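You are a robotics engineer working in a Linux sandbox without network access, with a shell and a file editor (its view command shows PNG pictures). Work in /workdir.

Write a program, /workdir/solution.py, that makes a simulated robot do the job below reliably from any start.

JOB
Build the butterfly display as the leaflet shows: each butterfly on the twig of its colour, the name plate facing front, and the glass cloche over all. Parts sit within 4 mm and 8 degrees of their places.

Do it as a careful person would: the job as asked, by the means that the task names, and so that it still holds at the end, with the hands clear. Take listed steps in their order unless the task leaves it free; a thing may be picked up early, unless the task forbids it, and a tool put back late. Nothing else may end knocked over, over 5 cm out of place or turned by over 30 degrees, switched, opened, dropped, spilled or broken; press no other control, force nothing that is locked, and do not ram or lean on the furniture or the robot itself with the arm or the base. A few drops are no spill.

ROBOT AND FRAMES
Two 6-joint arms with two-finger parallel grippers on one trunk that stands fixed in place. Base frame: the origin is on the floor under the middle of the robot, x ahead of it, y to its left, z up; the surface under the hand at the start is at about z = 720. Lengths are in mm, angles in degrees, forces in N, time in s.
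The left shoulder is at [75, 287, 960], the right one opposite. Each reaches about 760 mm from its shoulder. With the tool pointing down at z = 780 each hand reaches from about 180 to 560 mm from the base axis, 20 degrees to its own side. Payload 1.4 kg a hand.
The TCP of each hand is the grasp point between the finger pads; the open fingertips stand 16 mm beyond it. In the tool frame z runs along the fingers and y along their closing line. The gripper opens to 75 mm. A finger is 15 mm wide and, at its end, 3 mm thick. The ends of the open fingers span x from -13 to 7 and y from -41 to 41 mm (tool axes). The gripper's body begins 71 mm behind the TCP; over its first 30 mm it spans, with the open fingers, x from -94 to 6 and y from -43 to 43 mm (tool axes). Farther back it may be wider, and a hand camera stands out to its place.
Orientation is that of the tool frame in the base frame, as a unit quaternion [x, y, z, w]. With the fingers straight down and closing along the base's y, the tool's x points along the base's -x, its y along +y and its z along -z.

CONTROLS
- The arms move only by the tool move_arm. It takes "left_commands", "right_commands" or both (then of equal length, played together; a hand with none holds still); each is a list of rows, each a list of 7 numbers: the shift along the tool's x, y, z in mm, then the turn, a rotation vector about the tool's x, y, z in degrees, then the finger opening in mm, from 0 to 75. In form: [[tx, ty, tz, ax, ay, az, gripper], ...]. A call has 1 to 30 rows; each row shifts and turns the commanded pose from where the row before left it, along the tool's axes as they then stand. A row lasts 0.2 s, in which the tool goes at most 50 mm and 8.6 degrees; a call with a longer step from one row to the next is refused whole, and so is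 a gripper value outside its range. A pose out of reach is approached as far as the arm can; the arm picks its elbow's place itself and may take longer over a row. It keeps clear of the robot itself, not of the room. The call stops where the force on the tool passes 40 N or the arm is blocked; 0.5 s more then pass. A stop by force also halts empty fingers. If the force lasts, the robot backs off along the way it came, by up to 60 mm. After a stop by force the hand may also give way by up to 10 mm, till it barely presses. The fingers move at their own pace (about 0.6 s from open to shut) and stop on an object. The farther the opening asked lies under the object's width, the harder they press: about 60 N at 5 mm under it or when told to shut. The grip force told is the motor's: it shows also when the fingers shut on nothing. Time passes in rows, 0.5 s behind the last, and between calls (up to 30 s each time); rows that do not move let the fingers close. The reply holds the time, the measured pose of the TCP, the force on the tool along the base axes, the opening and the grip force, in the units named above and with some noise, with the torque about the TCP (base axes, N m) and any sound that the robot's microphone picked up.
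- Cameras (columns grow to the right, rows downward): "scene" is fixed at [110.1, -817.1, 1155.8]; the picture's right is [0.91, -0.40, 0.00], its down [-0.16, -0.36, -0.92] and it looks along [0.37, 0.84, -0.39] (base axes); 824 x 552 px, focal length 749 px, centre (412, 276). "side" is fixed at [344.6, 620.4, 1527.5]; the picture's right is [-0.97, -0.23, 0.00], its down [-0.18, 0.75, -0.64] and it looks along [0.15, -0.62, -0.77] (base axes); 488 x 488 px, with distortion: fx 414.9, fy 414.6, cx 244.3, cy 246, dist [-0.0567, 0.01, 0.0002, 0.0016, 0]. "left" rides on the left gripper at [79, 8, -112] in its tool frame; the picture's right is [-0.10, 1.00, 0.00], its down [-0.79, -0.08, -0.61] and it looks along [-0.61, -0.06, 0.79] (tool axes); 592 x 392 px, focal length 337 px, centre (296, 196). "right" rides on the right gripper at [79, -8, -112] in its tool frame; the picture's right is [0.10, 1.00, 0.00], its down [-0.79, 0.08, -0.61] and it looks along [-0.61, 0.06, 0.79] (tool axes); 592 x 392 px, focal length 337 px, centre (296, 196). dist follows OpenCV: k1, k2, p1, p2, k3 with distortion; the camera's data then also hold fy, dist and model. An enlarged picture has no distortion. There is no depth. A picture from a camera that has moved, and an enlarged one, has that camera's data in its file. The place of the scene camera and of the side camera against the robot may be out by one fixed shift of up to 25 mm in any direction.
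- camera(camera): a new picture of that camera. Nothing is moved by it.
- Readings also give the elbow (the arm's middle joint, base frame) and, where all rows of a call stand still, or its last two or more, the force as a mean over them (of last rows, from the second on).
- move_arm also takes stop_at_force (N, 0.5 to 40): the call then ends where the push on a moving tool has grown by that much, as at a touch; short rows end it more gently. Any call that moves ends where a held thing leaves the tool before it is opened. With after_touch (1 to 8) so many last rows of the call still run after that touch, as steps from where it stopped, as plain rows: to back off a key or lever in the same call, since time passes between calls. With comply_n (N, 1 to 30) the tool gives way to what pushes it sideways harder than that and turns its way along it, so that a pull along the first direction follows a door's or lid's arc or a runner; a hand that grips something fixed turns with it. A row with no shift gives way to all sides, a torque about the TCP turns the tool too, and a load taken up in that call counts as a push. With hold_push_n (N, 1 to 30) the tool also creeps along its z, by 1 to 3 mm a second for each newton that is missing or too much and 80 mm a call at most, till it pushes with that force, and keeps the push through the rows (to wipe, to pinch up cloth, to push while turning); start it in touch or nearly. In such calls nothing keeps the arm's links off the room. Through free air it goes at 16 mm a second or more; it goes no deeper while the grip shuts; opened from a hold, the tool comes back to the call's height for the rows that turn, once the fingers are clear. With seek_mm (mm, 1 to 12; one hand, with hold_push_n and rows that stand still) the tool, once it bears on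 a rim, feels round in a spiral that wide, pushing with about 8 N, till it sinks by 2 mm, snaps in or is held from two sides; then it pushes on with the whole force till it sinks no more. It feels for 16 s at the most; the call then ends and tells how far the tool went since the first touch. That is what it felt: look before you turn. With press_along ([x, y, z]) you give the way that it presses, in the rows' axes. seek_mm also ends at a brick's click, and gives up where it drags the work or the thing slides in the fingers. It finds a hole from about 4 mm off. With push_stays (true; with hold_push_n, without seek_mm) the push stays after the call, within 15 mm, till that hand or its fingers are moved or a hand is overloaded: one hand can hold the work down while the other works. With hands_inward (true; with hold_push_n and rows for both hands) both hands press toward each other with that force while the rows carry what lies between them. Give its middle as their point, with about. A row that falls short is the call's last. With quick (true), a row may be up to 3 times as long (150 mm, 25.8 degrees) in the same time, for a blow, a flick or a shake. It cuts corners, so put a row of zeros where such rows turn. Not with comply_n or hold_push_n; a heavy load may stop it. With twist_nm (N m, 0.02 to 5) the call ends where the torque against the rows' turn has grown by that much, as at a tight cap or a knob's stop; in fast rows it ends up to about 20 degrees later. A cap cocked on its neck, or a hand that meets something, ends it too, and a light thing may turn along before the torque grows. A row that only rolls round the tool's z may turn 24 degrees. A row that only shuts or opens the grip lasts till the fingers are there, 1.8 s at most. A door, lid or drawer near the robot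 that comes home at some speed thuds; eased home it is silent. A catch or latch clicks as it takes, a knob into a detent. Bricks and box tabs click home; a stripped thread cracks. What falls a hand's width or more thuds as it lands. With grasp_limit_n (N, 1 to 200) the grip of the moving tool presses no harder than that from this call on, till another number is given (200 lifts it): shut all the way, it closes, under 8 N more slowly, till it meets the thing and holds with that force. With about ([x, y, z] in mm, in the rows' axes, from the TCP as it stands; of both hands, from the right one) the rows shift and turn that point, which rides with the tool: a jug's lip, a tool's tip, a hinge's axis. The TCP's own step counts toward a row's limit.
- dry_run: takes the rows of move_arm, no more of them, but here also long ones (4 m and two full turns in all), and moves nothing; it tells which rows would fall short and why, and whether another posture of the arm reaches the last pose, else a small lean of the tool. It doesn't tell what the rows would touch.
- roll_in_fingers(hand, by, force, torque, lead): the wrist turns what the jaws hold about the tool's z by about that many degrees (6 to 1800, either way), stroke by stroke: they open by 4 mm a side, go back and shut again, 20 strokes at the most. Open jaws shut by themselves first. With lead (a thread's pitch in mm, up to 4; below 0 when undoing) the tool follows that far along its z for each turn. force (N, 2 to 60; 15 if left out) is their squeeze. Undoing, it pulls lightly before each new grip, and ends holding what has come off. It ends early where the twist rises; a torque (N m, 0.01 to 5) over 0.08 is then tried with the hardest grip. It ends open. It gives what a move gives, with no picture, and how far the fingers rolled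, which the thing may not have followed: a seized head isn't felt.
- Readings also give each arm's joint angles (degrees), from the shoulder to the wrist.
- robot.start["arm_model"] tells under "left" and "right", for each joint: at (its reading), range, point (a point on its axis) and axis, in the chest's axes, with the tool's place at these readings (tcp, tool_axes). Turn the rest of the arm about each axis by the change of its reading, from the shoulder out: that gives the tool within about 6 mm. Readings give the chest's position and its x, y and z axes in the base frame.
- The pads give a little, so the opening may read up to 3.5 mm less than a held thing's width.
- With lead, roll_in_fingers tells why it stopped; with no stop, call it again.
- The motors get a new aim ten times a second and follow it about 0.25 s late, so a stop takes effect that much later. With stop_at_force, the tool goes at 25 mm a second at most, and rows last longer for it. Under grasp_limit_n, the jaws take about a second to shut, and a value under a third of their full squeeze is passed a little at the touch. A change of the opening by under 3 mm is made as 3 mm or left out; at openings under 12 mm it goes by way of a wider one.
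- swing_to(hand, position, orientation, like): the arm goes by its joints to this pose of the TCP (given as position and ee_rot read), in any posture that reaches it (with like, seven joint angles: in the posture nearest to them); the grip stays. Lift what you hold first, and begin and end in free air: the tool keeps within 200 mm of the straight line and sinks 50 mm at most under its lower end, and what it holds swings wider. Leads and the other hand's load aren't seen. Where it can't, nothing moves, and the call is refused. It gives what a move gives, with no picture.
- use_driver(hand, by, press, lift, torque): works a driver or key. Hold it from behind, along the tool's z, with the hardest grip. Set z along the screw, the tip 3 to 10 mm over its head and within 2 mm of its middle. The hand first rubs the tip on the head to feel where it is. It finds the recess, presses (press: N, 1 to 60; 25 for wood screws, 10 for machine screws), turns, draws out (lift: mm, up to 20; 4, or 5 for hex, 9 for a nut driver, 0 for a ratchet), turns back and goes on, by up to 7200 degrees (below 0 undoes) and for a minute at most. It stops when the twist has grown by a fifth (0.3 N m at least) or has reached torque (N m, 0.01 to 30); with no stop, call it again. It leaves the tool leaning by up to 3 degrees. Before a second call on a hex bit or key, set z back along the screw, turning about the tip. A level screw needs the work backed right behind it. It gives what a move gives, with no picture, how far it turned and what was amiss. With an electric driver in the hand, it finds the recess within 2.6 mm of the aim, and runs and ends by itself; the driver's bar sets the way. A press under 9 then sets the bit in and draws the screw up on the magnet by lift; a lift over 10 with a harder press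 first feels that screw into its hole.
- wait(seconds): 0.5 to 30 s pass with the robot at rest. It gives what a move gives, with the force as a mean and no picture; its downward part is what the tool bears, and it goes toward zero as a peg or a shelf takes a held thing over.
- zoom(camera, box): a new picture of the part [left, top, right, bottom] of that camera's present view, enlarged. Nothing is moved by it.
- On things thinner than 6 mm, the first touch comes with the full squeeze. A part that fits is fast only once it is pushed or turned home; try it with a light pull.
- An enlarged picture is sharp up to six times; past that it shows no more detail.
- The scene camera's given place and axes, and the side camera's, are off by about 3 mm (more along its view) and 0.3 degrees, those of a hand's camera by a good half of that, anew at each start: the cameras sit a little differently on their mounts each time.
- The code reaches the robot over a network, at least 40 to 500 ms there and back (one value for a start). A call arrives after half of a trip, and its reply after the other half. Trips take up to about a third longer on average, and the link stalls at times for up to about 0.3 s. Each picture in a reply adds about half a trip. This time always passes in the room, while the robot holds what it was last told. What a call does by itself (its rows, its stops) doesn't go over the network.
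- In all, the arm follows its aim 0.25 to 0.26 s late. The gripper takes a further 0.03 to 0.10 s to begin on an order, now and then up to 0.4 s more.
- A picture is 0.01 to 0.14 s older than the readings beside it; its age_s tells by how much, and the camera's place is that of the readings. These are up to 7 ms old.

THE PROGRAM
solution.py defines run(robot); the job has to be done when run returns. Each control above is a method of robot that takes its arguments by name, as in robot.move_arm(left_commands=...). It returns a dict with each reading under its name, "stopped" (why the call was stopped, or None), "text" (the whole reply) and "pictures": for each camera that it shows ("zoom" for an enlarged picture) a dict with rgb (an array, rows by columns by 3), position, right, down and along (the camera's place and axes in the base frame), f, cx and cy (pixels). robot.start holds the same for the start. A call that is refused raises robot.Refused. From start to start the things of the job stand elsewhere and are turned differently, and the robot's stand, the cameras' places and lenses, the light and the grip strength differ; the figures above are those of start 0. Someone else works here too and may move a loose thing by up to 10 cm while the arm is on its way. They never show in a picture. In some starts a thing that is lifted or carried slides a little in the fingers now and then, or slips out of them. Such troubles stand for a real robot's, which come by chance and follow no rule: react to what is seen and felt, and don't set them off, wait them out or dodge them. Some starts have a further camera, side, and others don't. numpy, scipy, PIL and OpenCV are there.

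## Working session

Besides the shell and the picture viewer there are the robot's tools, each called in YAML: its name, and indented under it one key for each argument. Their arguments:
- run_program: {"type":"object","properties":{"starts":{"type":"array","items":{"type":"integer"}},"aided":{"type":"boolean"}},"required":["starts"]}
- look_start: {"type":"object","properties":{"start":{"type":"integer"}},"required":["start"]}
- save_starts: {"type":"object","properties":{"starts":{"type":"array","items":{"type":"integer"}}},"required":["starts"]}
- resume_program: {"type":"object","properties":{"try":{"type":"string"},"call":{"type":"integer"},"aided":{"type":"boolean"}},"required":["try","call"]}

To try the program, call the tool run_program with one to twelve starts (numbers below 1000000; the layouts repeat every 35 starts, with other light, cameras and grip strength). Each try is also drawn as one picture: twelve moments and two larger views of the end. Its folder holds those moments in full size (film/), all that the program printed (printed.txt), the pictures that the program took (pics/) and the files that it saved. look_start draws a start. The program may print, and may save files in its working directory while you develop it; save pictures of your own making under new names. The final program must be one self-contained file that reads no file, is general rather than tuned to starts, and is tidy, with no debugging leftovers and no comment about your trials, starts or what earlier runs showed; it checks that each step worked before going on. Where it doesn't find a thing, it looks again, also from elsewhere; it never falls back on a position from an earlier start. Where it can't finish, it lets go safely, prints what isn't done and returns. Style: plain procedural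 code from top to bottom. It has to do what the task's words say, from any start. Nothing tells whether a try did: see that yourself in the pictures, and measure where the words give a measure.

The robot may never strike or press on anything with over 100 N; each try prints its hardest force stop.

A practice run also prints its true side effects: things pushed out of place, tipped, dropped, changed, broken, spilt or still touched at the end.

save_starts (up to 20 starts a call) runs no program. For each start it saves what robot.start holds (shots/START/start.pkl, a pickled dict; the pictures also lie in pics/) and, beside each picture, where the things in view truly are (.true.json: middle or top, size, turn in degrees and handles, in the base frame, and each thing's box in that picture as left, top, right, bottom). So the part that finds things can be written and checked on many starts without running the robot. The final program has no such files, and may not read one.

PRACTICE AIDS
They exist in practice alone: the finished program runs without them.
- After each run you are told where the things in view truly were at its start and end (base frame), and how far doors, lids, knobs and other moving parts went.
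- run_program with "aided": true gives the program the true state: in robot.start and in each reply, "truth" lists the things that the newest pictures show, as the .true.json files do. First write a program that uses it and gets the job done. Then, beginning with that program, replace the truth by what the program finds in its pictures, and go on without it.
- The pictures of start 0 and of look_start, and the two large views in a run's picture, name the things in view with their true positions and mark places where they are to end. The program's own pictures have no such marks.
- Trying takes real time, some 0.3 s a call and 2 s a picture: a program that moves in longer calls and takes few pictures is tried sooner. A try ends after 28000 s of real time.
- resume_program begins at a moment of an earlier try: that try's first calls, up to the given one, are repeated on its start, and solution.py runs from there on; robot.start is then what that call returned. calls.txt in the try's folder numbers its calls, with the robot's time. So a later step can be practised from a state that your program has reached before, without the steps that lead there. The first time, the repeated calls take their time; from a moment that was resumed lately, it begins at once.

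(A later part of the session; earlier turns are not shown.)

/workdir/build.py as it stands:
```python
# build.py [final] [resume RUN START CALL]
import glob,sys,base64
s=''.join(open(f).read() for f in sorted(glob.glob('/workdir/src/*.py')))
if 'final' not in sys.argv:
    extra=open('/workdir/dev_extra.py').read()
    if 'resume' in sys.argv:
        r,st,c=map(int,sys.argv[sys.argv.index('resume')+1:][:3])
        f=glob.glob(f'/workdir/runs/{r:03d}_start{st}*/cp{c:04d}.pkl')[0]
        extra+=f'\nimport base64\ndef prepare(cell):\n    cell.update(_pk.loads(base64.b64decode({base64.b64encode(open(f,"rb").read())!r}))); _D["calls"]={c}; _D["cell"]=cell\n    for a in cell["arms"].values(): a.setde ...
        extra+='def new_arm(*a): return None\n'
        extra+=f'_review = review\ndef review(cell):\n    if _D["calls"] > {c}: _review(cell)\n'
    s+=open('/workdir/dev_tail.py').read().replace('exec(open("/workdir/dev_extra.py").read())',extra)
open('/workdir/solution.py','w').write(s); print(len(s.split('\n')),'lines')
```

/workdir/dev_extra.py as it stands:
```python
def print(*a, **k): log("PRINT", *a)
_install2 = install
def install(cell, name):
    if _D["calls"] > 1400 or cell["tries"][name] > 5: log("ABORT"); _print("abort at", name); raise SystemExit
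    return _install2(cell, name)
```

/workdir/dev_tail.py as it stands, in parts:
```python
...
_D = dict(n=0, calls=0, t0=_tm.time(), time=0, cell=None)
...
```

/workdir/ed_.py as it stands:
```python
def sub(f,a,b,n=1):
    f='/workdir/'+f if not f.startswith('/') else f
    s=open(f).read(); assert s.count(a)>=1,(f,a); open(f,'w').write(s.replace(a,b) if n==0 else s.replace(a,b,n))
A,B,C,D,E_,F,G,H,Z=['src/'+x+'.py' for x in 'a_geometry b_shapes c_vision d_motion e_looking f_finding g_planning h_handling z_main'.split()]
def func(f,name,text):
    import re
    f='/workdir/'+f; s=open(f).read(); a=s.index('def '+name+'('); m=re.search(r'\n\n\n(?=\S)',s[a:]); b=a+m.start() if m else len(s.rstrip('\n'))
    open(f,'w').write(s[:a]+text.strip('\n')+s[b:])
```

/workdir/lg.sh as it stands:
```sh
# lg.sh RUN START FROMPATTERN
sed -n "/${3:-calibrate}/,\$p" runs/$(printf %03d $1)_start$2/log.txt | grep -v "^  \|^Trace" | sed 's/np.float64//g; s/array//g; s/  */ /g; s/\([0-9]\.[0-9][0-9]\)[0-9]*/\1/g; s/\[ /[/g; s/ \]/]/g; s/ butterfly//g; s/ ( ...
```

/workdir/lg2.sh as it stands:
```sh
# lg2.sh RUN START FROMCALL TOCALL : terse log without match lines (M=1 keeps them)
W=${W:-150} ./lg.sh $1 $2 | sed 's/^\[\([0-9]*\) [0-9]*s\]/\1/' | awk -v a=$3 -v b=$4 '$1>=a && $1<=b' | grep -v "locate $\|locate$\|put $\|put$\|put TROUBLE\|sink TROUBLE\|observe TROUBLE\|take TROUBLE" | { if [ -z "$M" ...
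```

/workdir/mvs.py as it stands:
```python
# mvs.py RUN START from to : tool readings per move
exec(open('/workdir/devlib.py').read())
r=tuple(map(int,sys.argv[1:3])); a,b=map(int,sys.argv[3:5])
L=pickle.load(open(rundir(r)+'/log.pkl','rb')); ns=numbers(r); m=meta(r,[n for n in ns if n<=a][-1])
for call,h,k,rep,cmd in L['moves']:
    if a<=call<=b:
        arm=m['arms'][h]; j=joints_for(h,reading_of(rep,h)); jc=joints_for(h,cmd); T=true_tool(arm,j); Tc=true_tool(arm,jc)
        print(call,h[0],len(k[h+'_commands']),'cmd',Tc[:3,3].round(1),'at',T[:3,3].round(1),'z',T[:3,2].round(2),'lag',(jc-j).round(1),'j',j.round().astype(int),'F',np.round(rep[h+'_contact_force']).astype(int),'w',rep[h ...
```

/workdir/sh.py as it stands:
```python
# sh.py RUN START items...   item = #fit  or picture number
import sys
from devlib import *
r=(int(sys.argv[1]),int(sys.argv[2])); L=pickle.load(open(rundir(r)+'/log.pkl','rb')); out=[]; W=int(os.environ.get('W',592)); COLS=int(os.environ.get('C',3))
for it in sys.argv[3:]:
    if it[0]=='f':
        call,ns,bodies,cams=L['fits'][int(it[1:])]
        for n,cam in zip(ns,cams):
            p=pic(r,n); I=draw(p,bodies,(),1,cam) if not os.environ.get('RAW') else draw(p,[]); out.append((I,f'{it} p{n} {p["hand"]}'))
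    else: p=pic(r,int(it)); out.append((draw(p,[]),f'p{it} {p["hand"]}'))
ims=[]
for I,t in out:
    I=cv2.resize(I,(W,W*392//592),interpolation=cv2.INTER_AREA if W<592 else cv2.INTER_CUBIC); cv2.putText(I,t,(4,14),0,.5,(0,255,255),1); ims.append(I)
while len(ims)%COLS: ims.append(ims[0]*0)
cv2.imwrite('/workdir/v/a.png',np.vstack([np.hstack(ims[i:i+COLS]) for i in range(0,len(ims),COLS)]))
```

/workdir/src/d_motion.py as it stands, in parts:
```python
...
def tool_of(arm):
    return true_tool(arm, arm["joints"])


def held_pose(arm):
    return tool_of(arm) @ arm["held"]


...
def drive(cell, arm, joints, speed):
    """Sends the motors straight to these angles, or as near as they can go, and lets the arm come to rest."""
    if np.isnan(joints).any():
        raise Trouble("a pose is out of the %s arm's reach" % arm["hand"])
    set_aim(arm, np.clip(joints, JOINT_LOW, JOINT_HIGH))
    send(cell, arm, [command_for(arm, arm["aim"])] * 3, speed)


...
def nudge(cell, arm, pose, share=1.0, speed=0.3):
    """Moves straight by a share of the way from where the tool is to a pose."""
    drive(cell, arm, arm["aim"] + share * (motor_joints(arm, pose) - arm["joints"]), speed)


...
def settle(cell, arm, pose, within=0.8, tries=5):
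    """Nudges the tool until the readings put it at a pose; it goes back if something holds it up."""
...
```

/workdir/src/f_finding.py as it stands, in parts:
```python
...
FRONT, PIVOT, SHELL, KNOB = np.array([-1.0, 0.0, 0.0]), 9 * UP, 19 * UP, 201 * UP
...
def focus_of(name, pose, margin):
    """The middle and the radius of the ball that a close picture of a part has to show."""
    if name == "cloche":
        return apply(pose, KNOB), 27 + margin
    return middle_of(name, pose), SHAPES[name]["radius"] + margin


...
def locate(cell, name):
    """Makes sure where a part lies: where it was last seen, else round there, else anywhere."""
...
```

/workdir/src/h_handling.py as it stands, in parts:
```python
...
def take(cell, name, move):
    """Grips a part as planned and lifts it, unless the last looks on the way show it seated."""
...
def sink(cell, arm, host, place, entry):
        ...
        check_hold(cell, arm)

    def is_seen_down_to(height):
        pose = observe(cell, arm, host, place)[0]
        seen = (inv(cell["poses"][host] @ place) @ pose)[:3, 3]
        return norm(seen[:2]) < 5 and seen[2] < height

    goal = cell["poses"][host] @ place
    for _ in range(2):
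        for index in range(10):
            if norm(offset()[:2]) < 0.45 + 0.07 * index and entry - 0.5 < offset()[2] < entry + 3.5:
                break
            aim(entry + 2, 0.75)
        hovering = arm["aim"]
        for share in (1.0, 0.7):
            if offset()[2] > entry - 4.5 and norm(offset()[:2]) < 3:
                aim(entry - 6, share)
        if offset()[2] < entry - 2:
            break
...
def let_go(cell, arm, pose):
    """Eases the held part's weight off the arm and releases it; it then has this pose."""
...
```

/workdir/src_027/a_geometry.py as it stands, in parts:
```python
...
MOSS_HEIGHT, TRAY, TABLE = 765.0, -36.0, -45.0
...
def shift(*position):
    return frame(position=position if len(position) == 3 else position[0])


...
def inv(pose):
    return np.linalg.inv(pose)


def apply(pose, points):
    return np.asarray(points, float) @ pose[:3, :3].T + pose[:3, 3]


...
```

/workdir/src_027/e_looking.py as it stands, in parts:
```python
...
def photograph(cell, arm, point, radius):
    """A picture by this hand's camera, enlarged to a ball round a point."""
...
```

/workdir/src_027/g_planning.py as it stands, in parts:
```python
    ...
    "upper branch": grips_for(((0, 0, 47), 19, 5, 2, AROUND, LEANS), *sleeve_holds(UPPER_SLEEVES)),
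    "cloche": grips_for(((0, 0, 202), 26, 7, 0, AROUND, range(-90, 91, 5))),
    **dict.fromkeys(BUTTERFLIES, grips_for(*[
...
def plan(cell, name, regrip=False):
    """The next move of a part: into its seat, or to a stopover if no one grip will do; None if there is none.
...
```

```bash
cd /workdir && export OMP_NUM_THREADS=1; cp dev_extra.py /tmp/dev_extra_std.py; cp dev_extra.py dev_extra_std.py; cat >> dev_extra.py <<'E'
_lift = lift
def install(cell, name):
    global FULL_GRIP, lift
    for force, less in ((40,0),(40,0),(40,0),(20,0),(12,0),(40,3),(40,5),(40,7),(200,5)):
        FULL_GRIP = force
        lift = lambda cell, arm, h: _lift(cell, arm, 16)
        try:
            locate(cell, name); move = plan(cell, name); pose = cell["poses"][name]
            move["tool"] = move["tool"] @ shift(0, 0, -less)
            arm = cell["arms"][move["hand"]]
            take(cell, name, move)
            print("HELD", force, less, arm["width"], _D["reply"]["left_gripper_force"])
            photograph(cell, arm, *focus_of(name, held_pose(arm), 8))
            nudge(cell, arm, pose @ inv(arm["held"]), speed=0.1)
            let_go(cell, arm, pose)
        except Trouble as e: print("LOST", force, less, e)
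    raise SystemExit
E
python3 build.py resume 27 41 873; cp dev_extra_std.py dev_extra.py
```

```text
2429 lines
```

resume_program:
  try: "027_start41"
  call: 873

```text
start 41: the program ran to its end; ended at 2409 s after 457 calls; force stops 0; side effects: flutter glass is still touched; picture: runs/030_start41/film.png
truly, at the start (base frame, mm): round cloche base middle [522.0, 50.0, 747.0], turned -90.0 degrees; lower branch middle [480.0, 218.0, 754.0], turned 174.0 degrees; blue butterfly middle [502.0, -210.0, 763.0], turned -90.0 degrees; orange butterfly middle [577.0, -240.0, 763.0], turned -90.0 degrees; white butterfly middle [427.0, -255.0, 763.0], turned -90.0 degrees; green butterfly middle [577.0, -90.0, 763.0], turned -90.0 degrees; upper branch middle [594.0, 230.0, 768.0], turned -90.0 degrees; yellow butterfly middle [427.0, -330.0, 763.0], turned -90.0 degrees; red butterfly middle [577.0, -165.0, 763.0], turned -90.0 degrees; pink butterfly middle [427.0, -180.0, 763.0], turned -90.0 degrees; teal butterfly middle [502.0, -285.0, 763.0], turned -90.0 degrees; purple butterfly middle [502.0, -135.0, 763.0], turned -90.0 degrees; snail shell middle [371.0, 370.0, 744.0], turned -114.0 degrees; toadstool middle [464.0, 381.0, 750.0], turned -7.0 degrees; fir cone middle [453.0, 532.0, 742.0], turned -151.0 degrees; butterfly name plate middle [382.0, 50.0, 748.0], turned -90.0 degrees
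truly, at the end (base frame, mm): round cloche base middle [523.0, 49.0, 747.0], turned -90.0 degrees; lower branch middle [543.0, 48.0, 784.0], turned -96.0 degrees; blue butterfly middle [532.0, 102.0, 816.0], turned -85.0 degrees; orange butterfly middle [521.0, -4.0, 816.0], turned -94.0 degrees; white butterfly middle [570.0, 70.0, 816.0], turned -85.0 degrees; green butterfly middle [564.0, 21.0, 816.0], turned -94.0 degrees; upper branch middle [524.0, 49.0, 837.0], turned -92.0 degrees; yellow butterfly middle [502.0, 80.0, 870.0], turned 32.0 degrees; red butterfly middle [500.0, 21.0, 870.0], turned -75.0 degrees; pink butterfly middle [548.0, 81.0, 870.0], turned -94.0 degrees; teal butterfly middle [546.0, 16.0, 870.0], turned -94.0 degrees; purple butterfly middle [528.0, 49.0, 889.0], turned -109.0 degrees; snail shell middle [490.0, 49.0, 773.0], turned -174.0 degrees; toadstool middle [567.0, 112.0, 774.0], turned -178.0 degrees; fir cone middle [490.0, 6.0, 779.0], turned 142.0 degrees; butterfly name plate middle [464.0, 49.0, 771.0], turned -90.0 degrees
```

```bash
cd /workdir; grep -E "plan|PRINT| ! " runs/030_start41/log.txt | cut -c1-130 | head -40
```

```text
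[880 1459s] plan cloche merit -2 left [  4   1 200] y10 p60  (0.3s)
[889 1477s] PRINT HELD 40 0 25.2 31.9
[894 1486s] PRINT LOST 40 0 the left hand met something
[948 1605s] PRINT LOST 40 0 the left arm met something
[974 1652s] PRINT LOST 40 0 the left arm met something
[1000 1698s] PRINT LOST 20 0 the left arm met something
[1041 1783s]    ! left stopped in row 21 (left hand): the held thing left the tool; the commanded pose is now the measured one ['h
[1041 1783s] PRINT LOST 12 0 the left arm was stopped on its way
[1113 1941s] PRINT LOST 40 3 the left hand finds no place to look from
[1185 2095s] PRINT LOST 40 5 the left hand finds no place to look from
[1257 2248s] PRINT LOST 40 7 the left hand finds no place to look from
[1330 2408s] PRINT LOST 200 5 the left hand finds no place to look from
[1330 2408s] PRINT calls 1330 robot time 2408 real 1342 cpu 95 rss 388
```

```bash
cd /workdir && python3 mvs.py 30 41 885 895 | cut -c1-200; W=700 C=2 python3 sh.py 30 41 885 890; cp v/a.png v/b.png; grep -n "observe" runs/029_start41/log.txt | head -2; ls runs/029_start41/p*.png | head -9 | tr '\n' ' '
```

```text
886 l 4 cmd [ 44.8 345.1 173.5] at [ 45.2 347.5 174.9] z [ 0.85  0.15 -0.5 ] lag [-0.4  0.   0.3 -0.2  0.4 -0.3] j [ 10  15 116 -15   3   6] F [-2  0  0] w 40.3 
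887 l 3 cmd [ 49.9 346.3 169.8] at [ 49.3 348.5 171.1] z [ 0.85  0.15 -0.51] lag [-0.3  0.1  0.2 -0.4  0.3 -0.2] j [ 10  16 115 -15   3   6] F [-2  0  0] w 40.3 
888 l 2 cmd [ 49.9 346.3 169.8] at [ 50.2 348.7 171.7] z [ 0.85  0.16 -0.51] lag [-0.2  0.   0.5 -0.6 -0.1 -0.2] j [ 10  16 114 -15   3   6] F [-1  1  1] w 25.2 
889 l 13 cmd [ 70.3 350.  240.8] at [ 52.3 349.3 190.3] z [ 0.85  0.16 -0.5 ] lag [-0.3 -2.6 -1.  -6.   0.3 -0.2] j [ 10  15 112 -12   3   6] F [ 2 -1 -6] w 25.2 
891 l 8 cmd [ 69.6 352.6 215.5] at [ 51.7 350.4 175.5] z [ 0.85  0.16 -0.49] lag [-0.  -1.6 -0.6 -6.3 -0.3  0.1] j [ 10  16 114 -15   3   6] F [-1  0 -3] w 25.2 
892 l 15 cmd [ 44.4 349.4 160. ] at [ 51.6 349.2 172.3] z [ 0.86  0.15 -0.49] lag [0.  0.4 0.6 1.4 0.3 0.2] j [ 10  16 115 -16   2   6] F [1 0 1] w 25.2 
893 l 3 cmd [ 43.7 352.7 159.9] at [ 52.6 349.9 172.1] z [ 0.85  0.15 -0.5 ] lag [0.  0.2 0.8 1.5 1.3 0.2] j [ 10  17 114 -15   2   6] F [ 1 -1  0] w 25.2 
894 l 3 cmd [ 45.3 349.1 164.8] at [ 52.4 348.4 172.3] z [ 0.86  0.14 -0.49] lag [ 0.1 -0.2  0.7  1.3  0.4 -0.1] j [ 10  16 115 -16   2   6] F [3 0 1] w 25.1 
895 l 17 cmd [-69.6 331.  218.5] at [-66.4 332.1 207.1] z [ 0.2   0.05 -0.98] lag [-0.  -2.1  0.5  0.1 -0.1 -0. ] j [10 24 76 64  3  5] F [ 6  1 -3] w 25.0 
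12:[902 1499s] observe off [  1.6   0.6 184.5   0.1  -1.6   0.5] drift [ 0.1 -0.1 -0. ] (6.6s)
15:[909 1509s] observe off [  0.1  -0.4 185.2  -0.5  -0.6  -0.2] drift [-0.1  0.  -0. ] (8.2s)
runs/029_start41/p0875.png runs/029_start41/p0878.png runs/029_start41/p0880.png runs/029_start41/p0883.png runs/029_start41/p0885.png runs/029_start41/p0899.png runs/029_start41/p0900.png runs/029_start41/p0902.png runs/029_start41/p0906.png 
```

View /workdir/v/b.png

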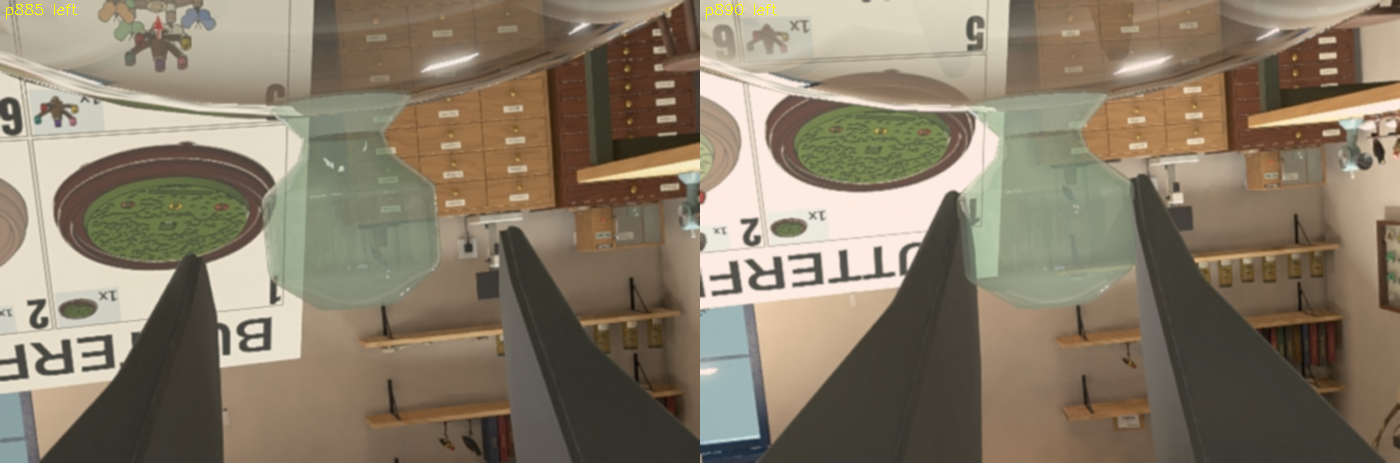

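```bash
cd /workdir && export OMP_NUM_THREADS=1; cat > /tmp/e.py <<'E'
exec(open('/workdir/ed_.py').read())
sub(H,'''        nudge(cell, arm, pose @ inv(arm["held"]), speed=0.1)
        settle(cell, arm, pose @ inv(arm["held"]), 2, 2)
''','''        for _ in range(2):
            drive(cell, arm, arm["joints"], 0.1)
''')
E
python3 /tmp/e.py; cat >> dev_extra.py <<'E'
_lift = lift
def install(cell, name):
    global FULL_GRIP, lift
    locate(cell, name)
    for force, less in ((40,0),)*10+((20,0),(12,0),(40,3),(40,5),(40,-4),(40,-4)):
        FULL_GRIP = force
        lift = lambda cell, arm, h: _lift(cell, arm, 16)
        cell["tries"][name] = 2
        arm = cell["arms"]["left"]
        try:
            move = plan(cell, name)
            move["tool"] = move["tool"] @ shift(0, 0, -less)
            take(cell, name, move)
            print("HELD", force, less, arm["width"], _D["reply"]["left_gripper_force"])
            pose = shift(*held_pose(arm)[:2, 3], TRAY)
            for _ in range(2): nudge(cell, arm, shift(0, 0, TRAY - held_pose(arm)[2, 3]) @ tool_of(arm), speed=0.1)
            let_go(cell, arm, shift(*apply(held_pose(arm), KNOB)[:2], TRAY))
        except Trouble as e:
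            print("LOST", force, less, e)
            if arm["holds"]: break
            locate(cell, name)
    raise SystemExit
E
python3 build.py resume 27 41 873; cp dev_extra_std.py dev_extra.py
```

```text
2434 lines
```

resume_program:
  try: "027_start41"
  call: 873

```text
start 41: the program ran to its end; ended at 1956 s after 284 calls; force stops 0; side effects: none; picture: runs/031_start41/film.png
truly, at the start (base frame, mm): round cloche base middle [522.0, 50.0, 747.0], turned -90.0 degrees; lower branch middle [480.0, 218.0, 754.0], turned 174.0 degrees; blue butterfly middle [502.0, -210.0, 763.0], turned -90.0 degrees; orange butterfly middle [577.0, -240.0, 763.0], turned -90.0 degrees; white butterfly middle [427.0, -255.0, 763.0], turned -90.0 degrees; green butterfly middle [577.0, -90.0, 763.0], turned -90.0 degrees; upper branch middle [594.0, 230.0, 768.0], turned -90.0 degrees; yellow butterfly middle [427.0, -330.0, 763.0], turned -90.0 degrees; red butterfly middle [577.0, -165.0, 763.0], turned -90.0 degrees; pink butterfly middle [427.0, -180.0, 763.0], turned -90.0 degrees; teal butterfly middle [502.0, -285.0, 763.0], turned -90.0 degrees; purple butterfly middle [502.0, -135.0, 763.0], turned -90.0 degrees; snail shell middle [371.0, 370.0, 744.0], turned -114.0 degrees; toadstool middle [464.0, 381.0, 750.0], turned -7.0 degrees; fir cone middle [453.0, 532.0, 742.0], turned -151.0 degrees; butterfly name plate middle [382.0, 50.0, 748.0], turned -90.0 degrees
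truly, at the end (base frame, mm): round cloche base middle [522.0, 50.0, 747.0], turned -90.0 degrees; lower branch middle [542.0, 50.0, 784.0], turned -90.0 degrees; blue butterfly middle [528.0, 102.0, 816.0], turned -89.0 degrees; orange butterfly middle [527.0, -1.0, 816.0], turned -89.0 degrees; white butterfly middle [567.0, 74.0, 816.0], turned -89.0 degrees; green butterfly middle [566.0, 26.0, 816.0], turned -87.0 degrees; upper branch middle [523.0, 50.0, 837.0], turned -89.0 degrees; yellow butterfly middle [498.0, 81.0, 870.0], turned -87.0 degrees; red butterfly middle [500.0, 21.0, 870.0], turned -89.0 degrees; pink butterfly middle [546.0, 84.0, 870.0], turned -91.0 degrees; teal butterfly middle [549.0, 17.0, 870.0], turned -91.0 degrees; purple butterfly middle [525.0, 52.0, 889.0], turned -88.0 degrees; snail shell middle [488.0, 50.0, 773.0], turned -174.0 degrees; toadstool middle [488.0, 93.0, 778.0], turned -67.0 degrees; fir cone middle [488.0, 7.0, 779.0], turned 142.0 degrees; butterfly name plate middle [462.0, 50.0, 771.0], turned -90.0 degrees
```

```bash
cd /workdir; grep -E "plan|PRINT| ! " runs/031_start41/log.txt | cut -c1-100 | sed 's/cloche merit//; s/(0.*//' | head -60
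```

```text
[880 1459s] plan  -2 left [  4   1 200] y10 p60  
[892 1482s] PRINT HELD 40 0 25.2 31.8
[899 1495s] plan  -2 left [  4   1 200] y20 p60  
[909 1512s] PRINT HELD 40 0 25.3 32.0
[916 1525s] plan  -2 left [  4   1 200] y20 p60  
[925 1540s] PRINT HELD 40 0 25.3 32.9
[932 1553s] plan  -2 left [  4   1 200] y20 p60  
[942 1570s] PRINT HELD 40 0 25.3 32.1
[949 1583s] plan  -3 left [  4   1 200] y10 p60  
[958 1598s] PRINT HELD 40 0 25.0 32.3
[965 1612s] plan  -2 left [  4   2 200] y30 p60  
[973 1626s] PRINT HELD 40 0 25.4 32.1
[980 1638s] plan  -3 left [  4   1 200] y10 p65  
[991 1657s] PRINT HELD 40 0 25.0 32.1
[998 1671s] plan  -2 left [  4   2 200] y30 p60  
[1008 1687s] PRINT HELD 40 0 25.4 31.8
[1015 1700s] plan  -2 left [  4  -1 200] y-10 p60  
[1024 1717s] PRINT HELD 40 0 25.4 32.0
[1031 1731s] plan  -3 left [  5   2 201] y20 p75  
[1042 1750s] PRINT HELD 40 0 25.7 32.7
[1049 1764s] plan  -2 left [  4   1 200] y10 p60  
[1058 1779s] PRINT HELD 20 0 25.4 15.8
[1065 1793s] plan  -2 left [  4  -1 200] y-10 p60  
[1075 1810s] PRINT HELD 12 0 25.8 15.2
[1082 1824s] plan  -3 left [  4  -2 200] y-20 p70  
[1094 1843s] PRINT HELD 40 3 24.5 32.0
[1101 1857s] plan  -2 left [  4   1 200] y20 p60  
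[1114 1880s] PRINT HELD 40 5 23.2 30.1
[1117 1886s]    ! left stopped in row 10 (left hand): the held thing left the tool; the commanded po
[1121 1893s] plan  -3 left [  4  -1 200] y-10 p60  
[1131 1910s] PRINT HELD 40 -4 25.4 32.3
[1138 1924s] plan  -3 left [  4  -1 200] y-10 p65  
[1150 1943s] PRINT HELD 40 -4 25.4 32.4
[1157 1956s] PRINT calls 1157 robot time 1956 real 743 cpu 13 rss 132
```

```bash
cd /workdir && export OMP_NUM_THREADS=1; cat > /tmp/e.py <<'E'
exec(open('/workdir/ed_.py').read())
sub(G,'((0, 0, 202), 26, 7, 0,','((0, 0, 202), 26, 11, 0,')
E
python3 /tmp/e.py; M=1 W=170 ./lg2.sh 27 41 120 222 | grep -v registered | cut -c1-150; M=1 W=170 ./lg2.sh 27 45 207 232 | cut -c1-150
```

```text
120 match #14 [119, 120] fir cone [-33.3 -43.1 -9.3 0.5 -0.3 -108.8] d[0.7 -0.1 -0.6 0. -0.5 1.2] r0.92 s0.92
120 is_seated fir cone True [0.7 -0.1 -0.6 0.5 -0.3 -108.8]
120 ===== snail
126 match fmt error IndexError('list index out of range')
126 match fmt error IndexError('list index out of range')
126 match #15 [122, 124, 126] snail [-150.4 320.6 -36.3 -2.6 0.3 -100.6] d[-0.2 -0.1 -0.6 -2.6 0.3 -100.6] r0.84 s0.89
126 match #16 [122, 124, 126] snail [-167.2 319.6 -20. -65.7 62.8 -69.7] d[1.8 -1.1 -0.7 -89. -0.8 -8.9] r0.57 s0.43
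126 match fmt error IndexError('list index out of range')
126 match fmt error IndexError('list index out of range')
126 match fmt error IndexError('list index out of range')
126 match fmt error IndexError('list index out of range')
126 match fmt error IndexError('list index out of range')
126 match fmt error IndexError('list index out of range')
126 match fmt error IndexError('list index out of range')
126 match #17 [122, 124, 126] snail [-140.3 337.8 -22.8 71.6 66.8 -118.2] d[0.5 0.8 -3.4 8.3 24.7 -4.8] r0.58 s0.47
126 match fmt error IndexError('list index out of range')
126 match fmt error IndexError('list index out of range')
126 match fmt error IndexError('list index out of range')
126 is_seated snail False [-116.4 320.5 -26.7 0. 0. -109.6]
130 match #18 [128, 130] cloche [58.3 351.1 -36.2 -0. 0.1 -0.] d[1.2 0.4 0. -0. 0.1 -0.] r0.55 s0.80
130 plan snail merit 2 left [0 0 16] y70 p0
132 match #19 [132] snail [-150.2 320.4 -35.4 0. -0. -109.6] d[0.1 -0.1 0.1 -0. -0. -0.] r0.00 s0.00
132 match #20 [132] snail [-147.2 323.5 -35.4 0. 0. -109.6] d[-0. -0.1 0. 0. 0. -0.] r0.00 s0.00
132 match #21 [132] snail [-146.3 320.9 -33.5 0. 0. -109.6] d[-0. -0.1 0. 0. -0. 0.] r0.00 s0.00
132 match #22 [132] snail [-148. 317.8 -32.7 0. 0. -109.6] d[-0.1 -0.1 -0. 0. 0. -0.] r0.00 s0.00
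132 match #23 [132] snail [-151. 316.2 -33.5 0. -0. -109.6] d[-0.1 -0.2 0. 0. -0. -0.] r0.00 s0.00
132 match #24 [132] snail [-153.7 317.3 -35.5 0. -0. -109.6] d[-0.1 -0. -0. 0. -0. -0.] r0.00 s0.00
132 match #25 [132] snail [-154.4 320.3 -37.5 0. -0. -109.6] d[-0. 0.2 -0.1 -0. -0. 0.] r0.00 s0.00
132 match #26 [132] snail [-152.8 323.1 -38.2 0. 0. -109.6] d[0. 0.1 -0. 0. 0. -0.] r0.00 s0.00
132 match #27 [132] snail [-149.8 324.5 -37.3 0. 0. -109.6] d[0.1 -0.1 0.1 0. -0. -0.] r0.00 s0.00
132 PRINT snail: it is no longer where it was
132 ===== snail
138 match fmt error IndexError('list index out of range')
138 guesses snail [0.8 0.8 0.6 0.55 0.47] (([-138., 282., -25.]), 'tilt 89')
138 match fmt error IndexError('list index out of range')
138 match fmt error IndexError('list index out of range')
138 match fmt error IndexError('list index out of range')
138 match fmt error IndexError('list index out of range')
138 match fmt error IndexError('list index out of range')
138 match fmt error IndexError('list index out of range')
138 match #28 [134, 136, 138] snail [-123.7 263.2 -30.6 -77.6 17.4 78.1] d[3. 0.5 -3.6 24.2 -21.3 -4.] r0.54 s0.55
138 match #29 [134, 136, 138] snail [-120.8 268.7 -31.5 -79.9 6.5 100.8] d[-0.9 -0.9 -4.5 29.2 -2.9 -12.9] r0.52 s0.52
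138 match fmt error IndexError('list index out of range')
138 match fmt error IndexError('list index out of range')
138 match #30 [134, 136, 138] snail [-131.8 295.5 -31.2 48.7 75.8 -116.] d[-5. 0.2 -4.1 3.9 36.8 9.1] r0.55 s0.45
138 match #31 [134, 136, 138] snail [-140. 296.9 -27.8 32.4 88.6 -92.8] d[-3.8 -0.9 -0.8 -4.5 37.1 6.3] r0.68 s0.64
138 match #32 [134, 136, 138] snail [-142. 296.6 -24.7 28.8 97.2 -85.3] d[3.5 1.3 2.3 -9.8 38.5 -14.8] r0.79 s0.83
138 match fmt error IndexError('list index out of range')
138 is_seated snail False [-108. 296.6 -16. 28.8 97.2 -85.3]
142 match #33 [140, 142] cloche [58.2 350.9 -36. -0. 0.2 0.] d[1.7 0.3 -0.2 -0. 0.2 0.] r0.55 s0.80
142 plan snail merit -40 left [1 2 20] y50 p90 STOP [-139. 122. -25. 88. 84. -124.]
144 match #34 [144] snail [-142.3 296.5 -23.9 28.7 97.1 -85.3] d[-0.2 -0.1 0.8 -0.1 -0. 0.1] r0.83 s0.85
147 match #35 [147] snail [-142.3 296.2 -25. 28.8 97.1 -85.1] d[-0.3 -0.1 -0.4 0.1 -0.1 0.] r0.83 s0.82
147 is_seated snail False [-108.4 296.3 -16. 28.8 97.1 -85.1]
153 take width 21.0
160 ===== snail
166 match #36 [162, 164, 166] snail [-134.7 117.5 -25.1 -54.6 -99.3 112.3] d[4.1 -3.9 -1. 24.4 26.7 -1.6] r0.81 s0.84
166 match fmt error IndexError('list index out of range')
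166 match fmt error IndexError('list index out of range')
166 match fmt error IndexError('list index out of range')
166 match fmt error IndexError('list index out of range')
166 match fmt error IndexError('list index out of range')
166 match #37 [162, 164, 166] snail [-145.7 82.2 -31.4 -70. 38.1 53.9] d[1.9 -2.6 -4.1 6.6 -28.7 -2.2] r0.51 s0.44
166 match fmt error IndexError('list index out of range')
166 match fmt error IndexError('list index out of range')
166 match #38 [162, 164, 166] snail [-131.8 105.8 -34.4 -43.5 -51.9 86.4] d[-3. 2.1 -7. 85.5 22.7 -23.1] r0.57 s0.50
166 match #39 [162, 164, 166] snail [-134.6 117.5 -25.2 -37.3 -100.9 101.6] d[-3.3 4.5 2.2 75.2 53.3 5.7] r0.80 s0.80
166 match #40 [162, 164, 166] snail [-134.7 117.5 -25.2 -45.3 -100.6 106.7] d[3.6 -2.5 2.1 54.8 64.8 -17.3] r0.82 s0.84
166 match fmt error IndexError('list index out of range')
166 match fmt error IndexError('list index out of range')
166 match fmt error IndexError('list index out of range')
166 is_seated snail False [-100.7 117.5 -16.5 -45.3 -100.6 106.7]
170 match #41 [168, 170] cloche [58.2 350.6 -35.9 0.1 0.2 -0.] d[0.8 -0.7 0.4 0.1 0.2 -0.] r0.57 s0.84
170 plan snail merit -14 left [0 1 18] y-100 p-40
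174 match #42 [174] snail [-134.2 117.1 -26.9 -45.4 -100.6 106.8] d[0.4 -0.4 -1.7 -0.1 -0.1 0.] r0.66 s0.73
176 match #43 [176] snail [-133.7 117.8 -26.9 -45.3 -100.5 106.9] d[0.8 1.1 -0.2 -0.1 0. 0.1] r0.53 s0.64
176 is_seated snail False [-100.7 116.9 -17.9 -45.3 -100.5 106.9]
181 take width 20.5
186 fit_held #45 s0.84 d[0.3 -0.2 0.5 -0.2 -1. 8.1]
186 observe off [-0.4 1.2 22. -0.4 -1. 7.7] drift [-0.9 -1.3 1.]
190 fit_held #47 s0.89 d[0.2 0.3 -0.4 0.8 -1.3 3.]
190 observe off [2.3 1.7 13.2 0.9 -1.2 3.2] drift [-3.3 -2.1 1.]
194 fit_held #49 s0.88 d[-0.3 0.3 0.1 -0.1 0.7 0.5]
194 observe off [0.5 3. 13. -0. 0.6 0.6] drift [-4.2 -4.5 0.4]
197 fit_held #51 s0.90 d[0.2 0.3 0. 0.3 0.2 0.2]
197 observe off [0.2 2.8 12.5 0.1 0.2 0.2] drift [-4.6 -6.7 -0.1]
198 PRINT snail: a pose is out of the left arm's reach; trying again
200 plan snail merit -0 left [-3 -6 19] y-112 p-39
205 fit_held #53 s0.86 d[2.1 -2.1 0.4 0. 0.1 0.4]
205 observe off [-3.6 -8.9 22.6 -0.1 -0.1 0.7] drift [-0.6 -0.3 1.3]
210 fit_held #55 s0.90 d[0.1 0.2 -0.1 0.2 -0.9 -0.3]
210 observe off [0.3 1.2 13.2 0.1 -1.1 0.1] drift [-0.8 -0.6 1.4]
214 fit_held #57 s0.91 d[-0. -0.3 0.3 -0.7 0.3 -0.1]
214 observe off [0.2 -0.1 4.2 -0.6 0.2 -0.] drift [-1.1 -0.8 1.4]
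217 fit_held #59 s0.90 d[-0.7 -0.6 0.3 -0.1 0.1 -0.1]
217 observe off [0.4 0.4 0.9 -0.1 -0.1 -0.2] drift [-1.3 -1.1 1.1]
217 sink [-0.5 -0.7 0.8]
222 match fmt error IndexError('list index out of range')
222 is_seated snail True [-0.7 -0.2 0.7 -2.8 -0.3 -169.6]
222 ===== toadstool
208 registered #45 [207, 208] base s0.93 tilt 0.0 yaw 0.0 [-0.4 -0.2 0.4] [-0.3 0.1 0.4]
208 match #46 [207, 208] toadstool [-33.4 42.5 -9.6 -0.8 0. -2.7] d[0.6 -0.5 -0.9 -0.8 0. -2.7] r0.80 s0.80
208 is_seated toadstool True [0.6 -0.5 -0.9 -0.8 0. -2.7]
208 ===== name plate
213 match #47 [211, 213] name plate [-138.6 -0.9 -32.3 -0.2 -0.6 -0.3] d[0.3 -0.8 0.1 0.5 1. 0.4] r0.86 s0.88
213 is_seated name plate False [-79. -0.9 -23.3 -0.2 -0.6 -0.3]
213 plan name plate merit -7 right [0 1 19] y90 p15
215 match #48 [215] name plate [-139.8 -0.7 -31.7 -0.1 -0.4 -0.3] d[-1.2 0.1 0.6 0. 0.1 0.] r0.25 s0.13
215 match #49 [215] name plate [-140.8 -1.3 -32.3 -0.1 -0.4 -0.3] d[2.3 -0.1 0.1 0. 0.1 0.1] r0.27 s0.14
215 match #50 [215] name plate [-140.6 -0.2 -30.7 -0.2 -0.4 -0.3] d[1.5 -1. -0.8 0. 0.2 0.1] r0.26 s0.14
215 match #51 [215] name plate [-139.9 0.7 -29.6 -0.1 -0.4 -0.3] d[-0.9 -1.2 -0.9 0. 0.2 0.] r0.27 s0.15
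215 match #52 [215] name plate [-134.4 1. -29.9 -0.1 -0.5 -0.2] d[1.3 -0.4 -0.2 0. 0.1 0.1] r0.33 s0.36
215 match #53 [215] name plate [-134. -0.4 -32.1 -0.1 -0.6 -0.2] d[0.1 0.1 0.1 0. 0. 0.2] r0.34 s0.40
215 match #54 [215] name plate [-134.3 -2.9 -35. -0.2 -0.5 -0.1] d[0.8 -0.4 -0.3 0. 0. 0.2] r0.34 s0.42
215 match #55 [215] name plate [-139.7 -5.2 -37.8 -0. -1.2 -0.3] d[-1.5 -1.6 -2. 0.1 -0.6 0.] r0.30 s0.17
215 match #56 [215] name plate [-139.8 -5.7 -37. -0. -1.1 -0.2] d[1.7 -2.6 -2.1 0.1 -0.5 0.1] r0.30 s0.18
215 PRINT name plate: it is no longer where it was
215 ===== name plate
219 match #57 [217, 219] name plate [-138.8 0.5 -32.5 -0. -0.7 -0.1] d[-0.2 1.3 -0.2 0.1 -0.1 0.2] r0.86 s0.90
219 is_seated name plate False [-79.3 0.5 -23.5 -0. -0.7 -0.1]
219 plan name plate merit -8 right [0 1 19] y90 p15
221 match #58 [221] name plate [-139.6 0.4 -32.1 -0. -0.5 -0.2] d[-0.8 -0.1 0.3 0. 0.1 -0.1] r0.25 s0.13
221 match #59 [221] name plate [-139.6 -2. -33.3 -0.1 -0.6 -0.5] d[3.7 -2. -0.6 -0.1 0.1 -0.4] r0.26 s0.14
221 match #60 [221] name plate [-140.3 0.6 -31.4 -0. -0.5 -0.2] d[1.9 -1.5 -1.3 -0. 0.2 -0.1] r0.25 s0.13
221 match #61 [221] name plate [-139.7 1.5 -30.1 -0. -0.4 -0.3] d[-0.5 -1.7 -1.2 0. 0.3 -0.2] r0.28 s0.16
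221 match #62 [221] name plate [-134.2 2. -30.1 -0. -0.5 -0.1] d[1.7 -0.7 -0.3 0. 0.2 -0.] r0.34 s0.40
221 match #63 [221] name plate [-133.9 0. -32.9 -0. -0.6 -0.1] d[0.5 -0.8 -0.5 0. 0. 0.] r0.36 s0.42
221 match #64 [221] name plate [-134.1 -1.6 -35.2 -0. -0.6 -0.] d[1.3 -0.5 -0.3 0. 0. 0.1] r0.35 s0.46
221 match #65 [221] name plate [-139.4 -5.1 -37.8 0.2 -1.3 -0.1] d[-0.9 -2.9 -1.7 0.2 -0.6 0.] r0.31 s0.17
221 match #66 [221] name plate [-139.5 -3.4 -37.3 0. -1.1 -0.3] d[2.2 -1.6 -2.2 0.1 -0.4 -0.2] r0.31 s0.17
221 PRINT name plate: it is no longer where it was
221 ===== name plate
225 match #67 [223, 225] name plate [-138.5 0.5 -32.4 -0.1 -0.7 -0.1] d[0.3 0. 0.1 -0. 0. -0.1] r0.86 s0.89
225 is_seated name plate False [-79. 0.5 -23.4 -0.1 -0.7 -0.1]
225 plan name plate merit -7 right [0 1 19] y90 p25
227 match #68 [227] name plate [-140.2 0.6 -32.1 0.1 -0.5 0.1] d[-1.7 0.1 0.3 0.1 0.1 0.2] r0.52 s0.53
229 match #69 [229] name plate [-140. 1. -32.5 0.1 -0.8 -0.2] d[0.2 0.4 -0.4 0.1 -0.3 -0.2] r0.62 s0.76
229 is_seated name plate False [-80.4 1. -23.5 0.1 -0.8 -0.2]
```

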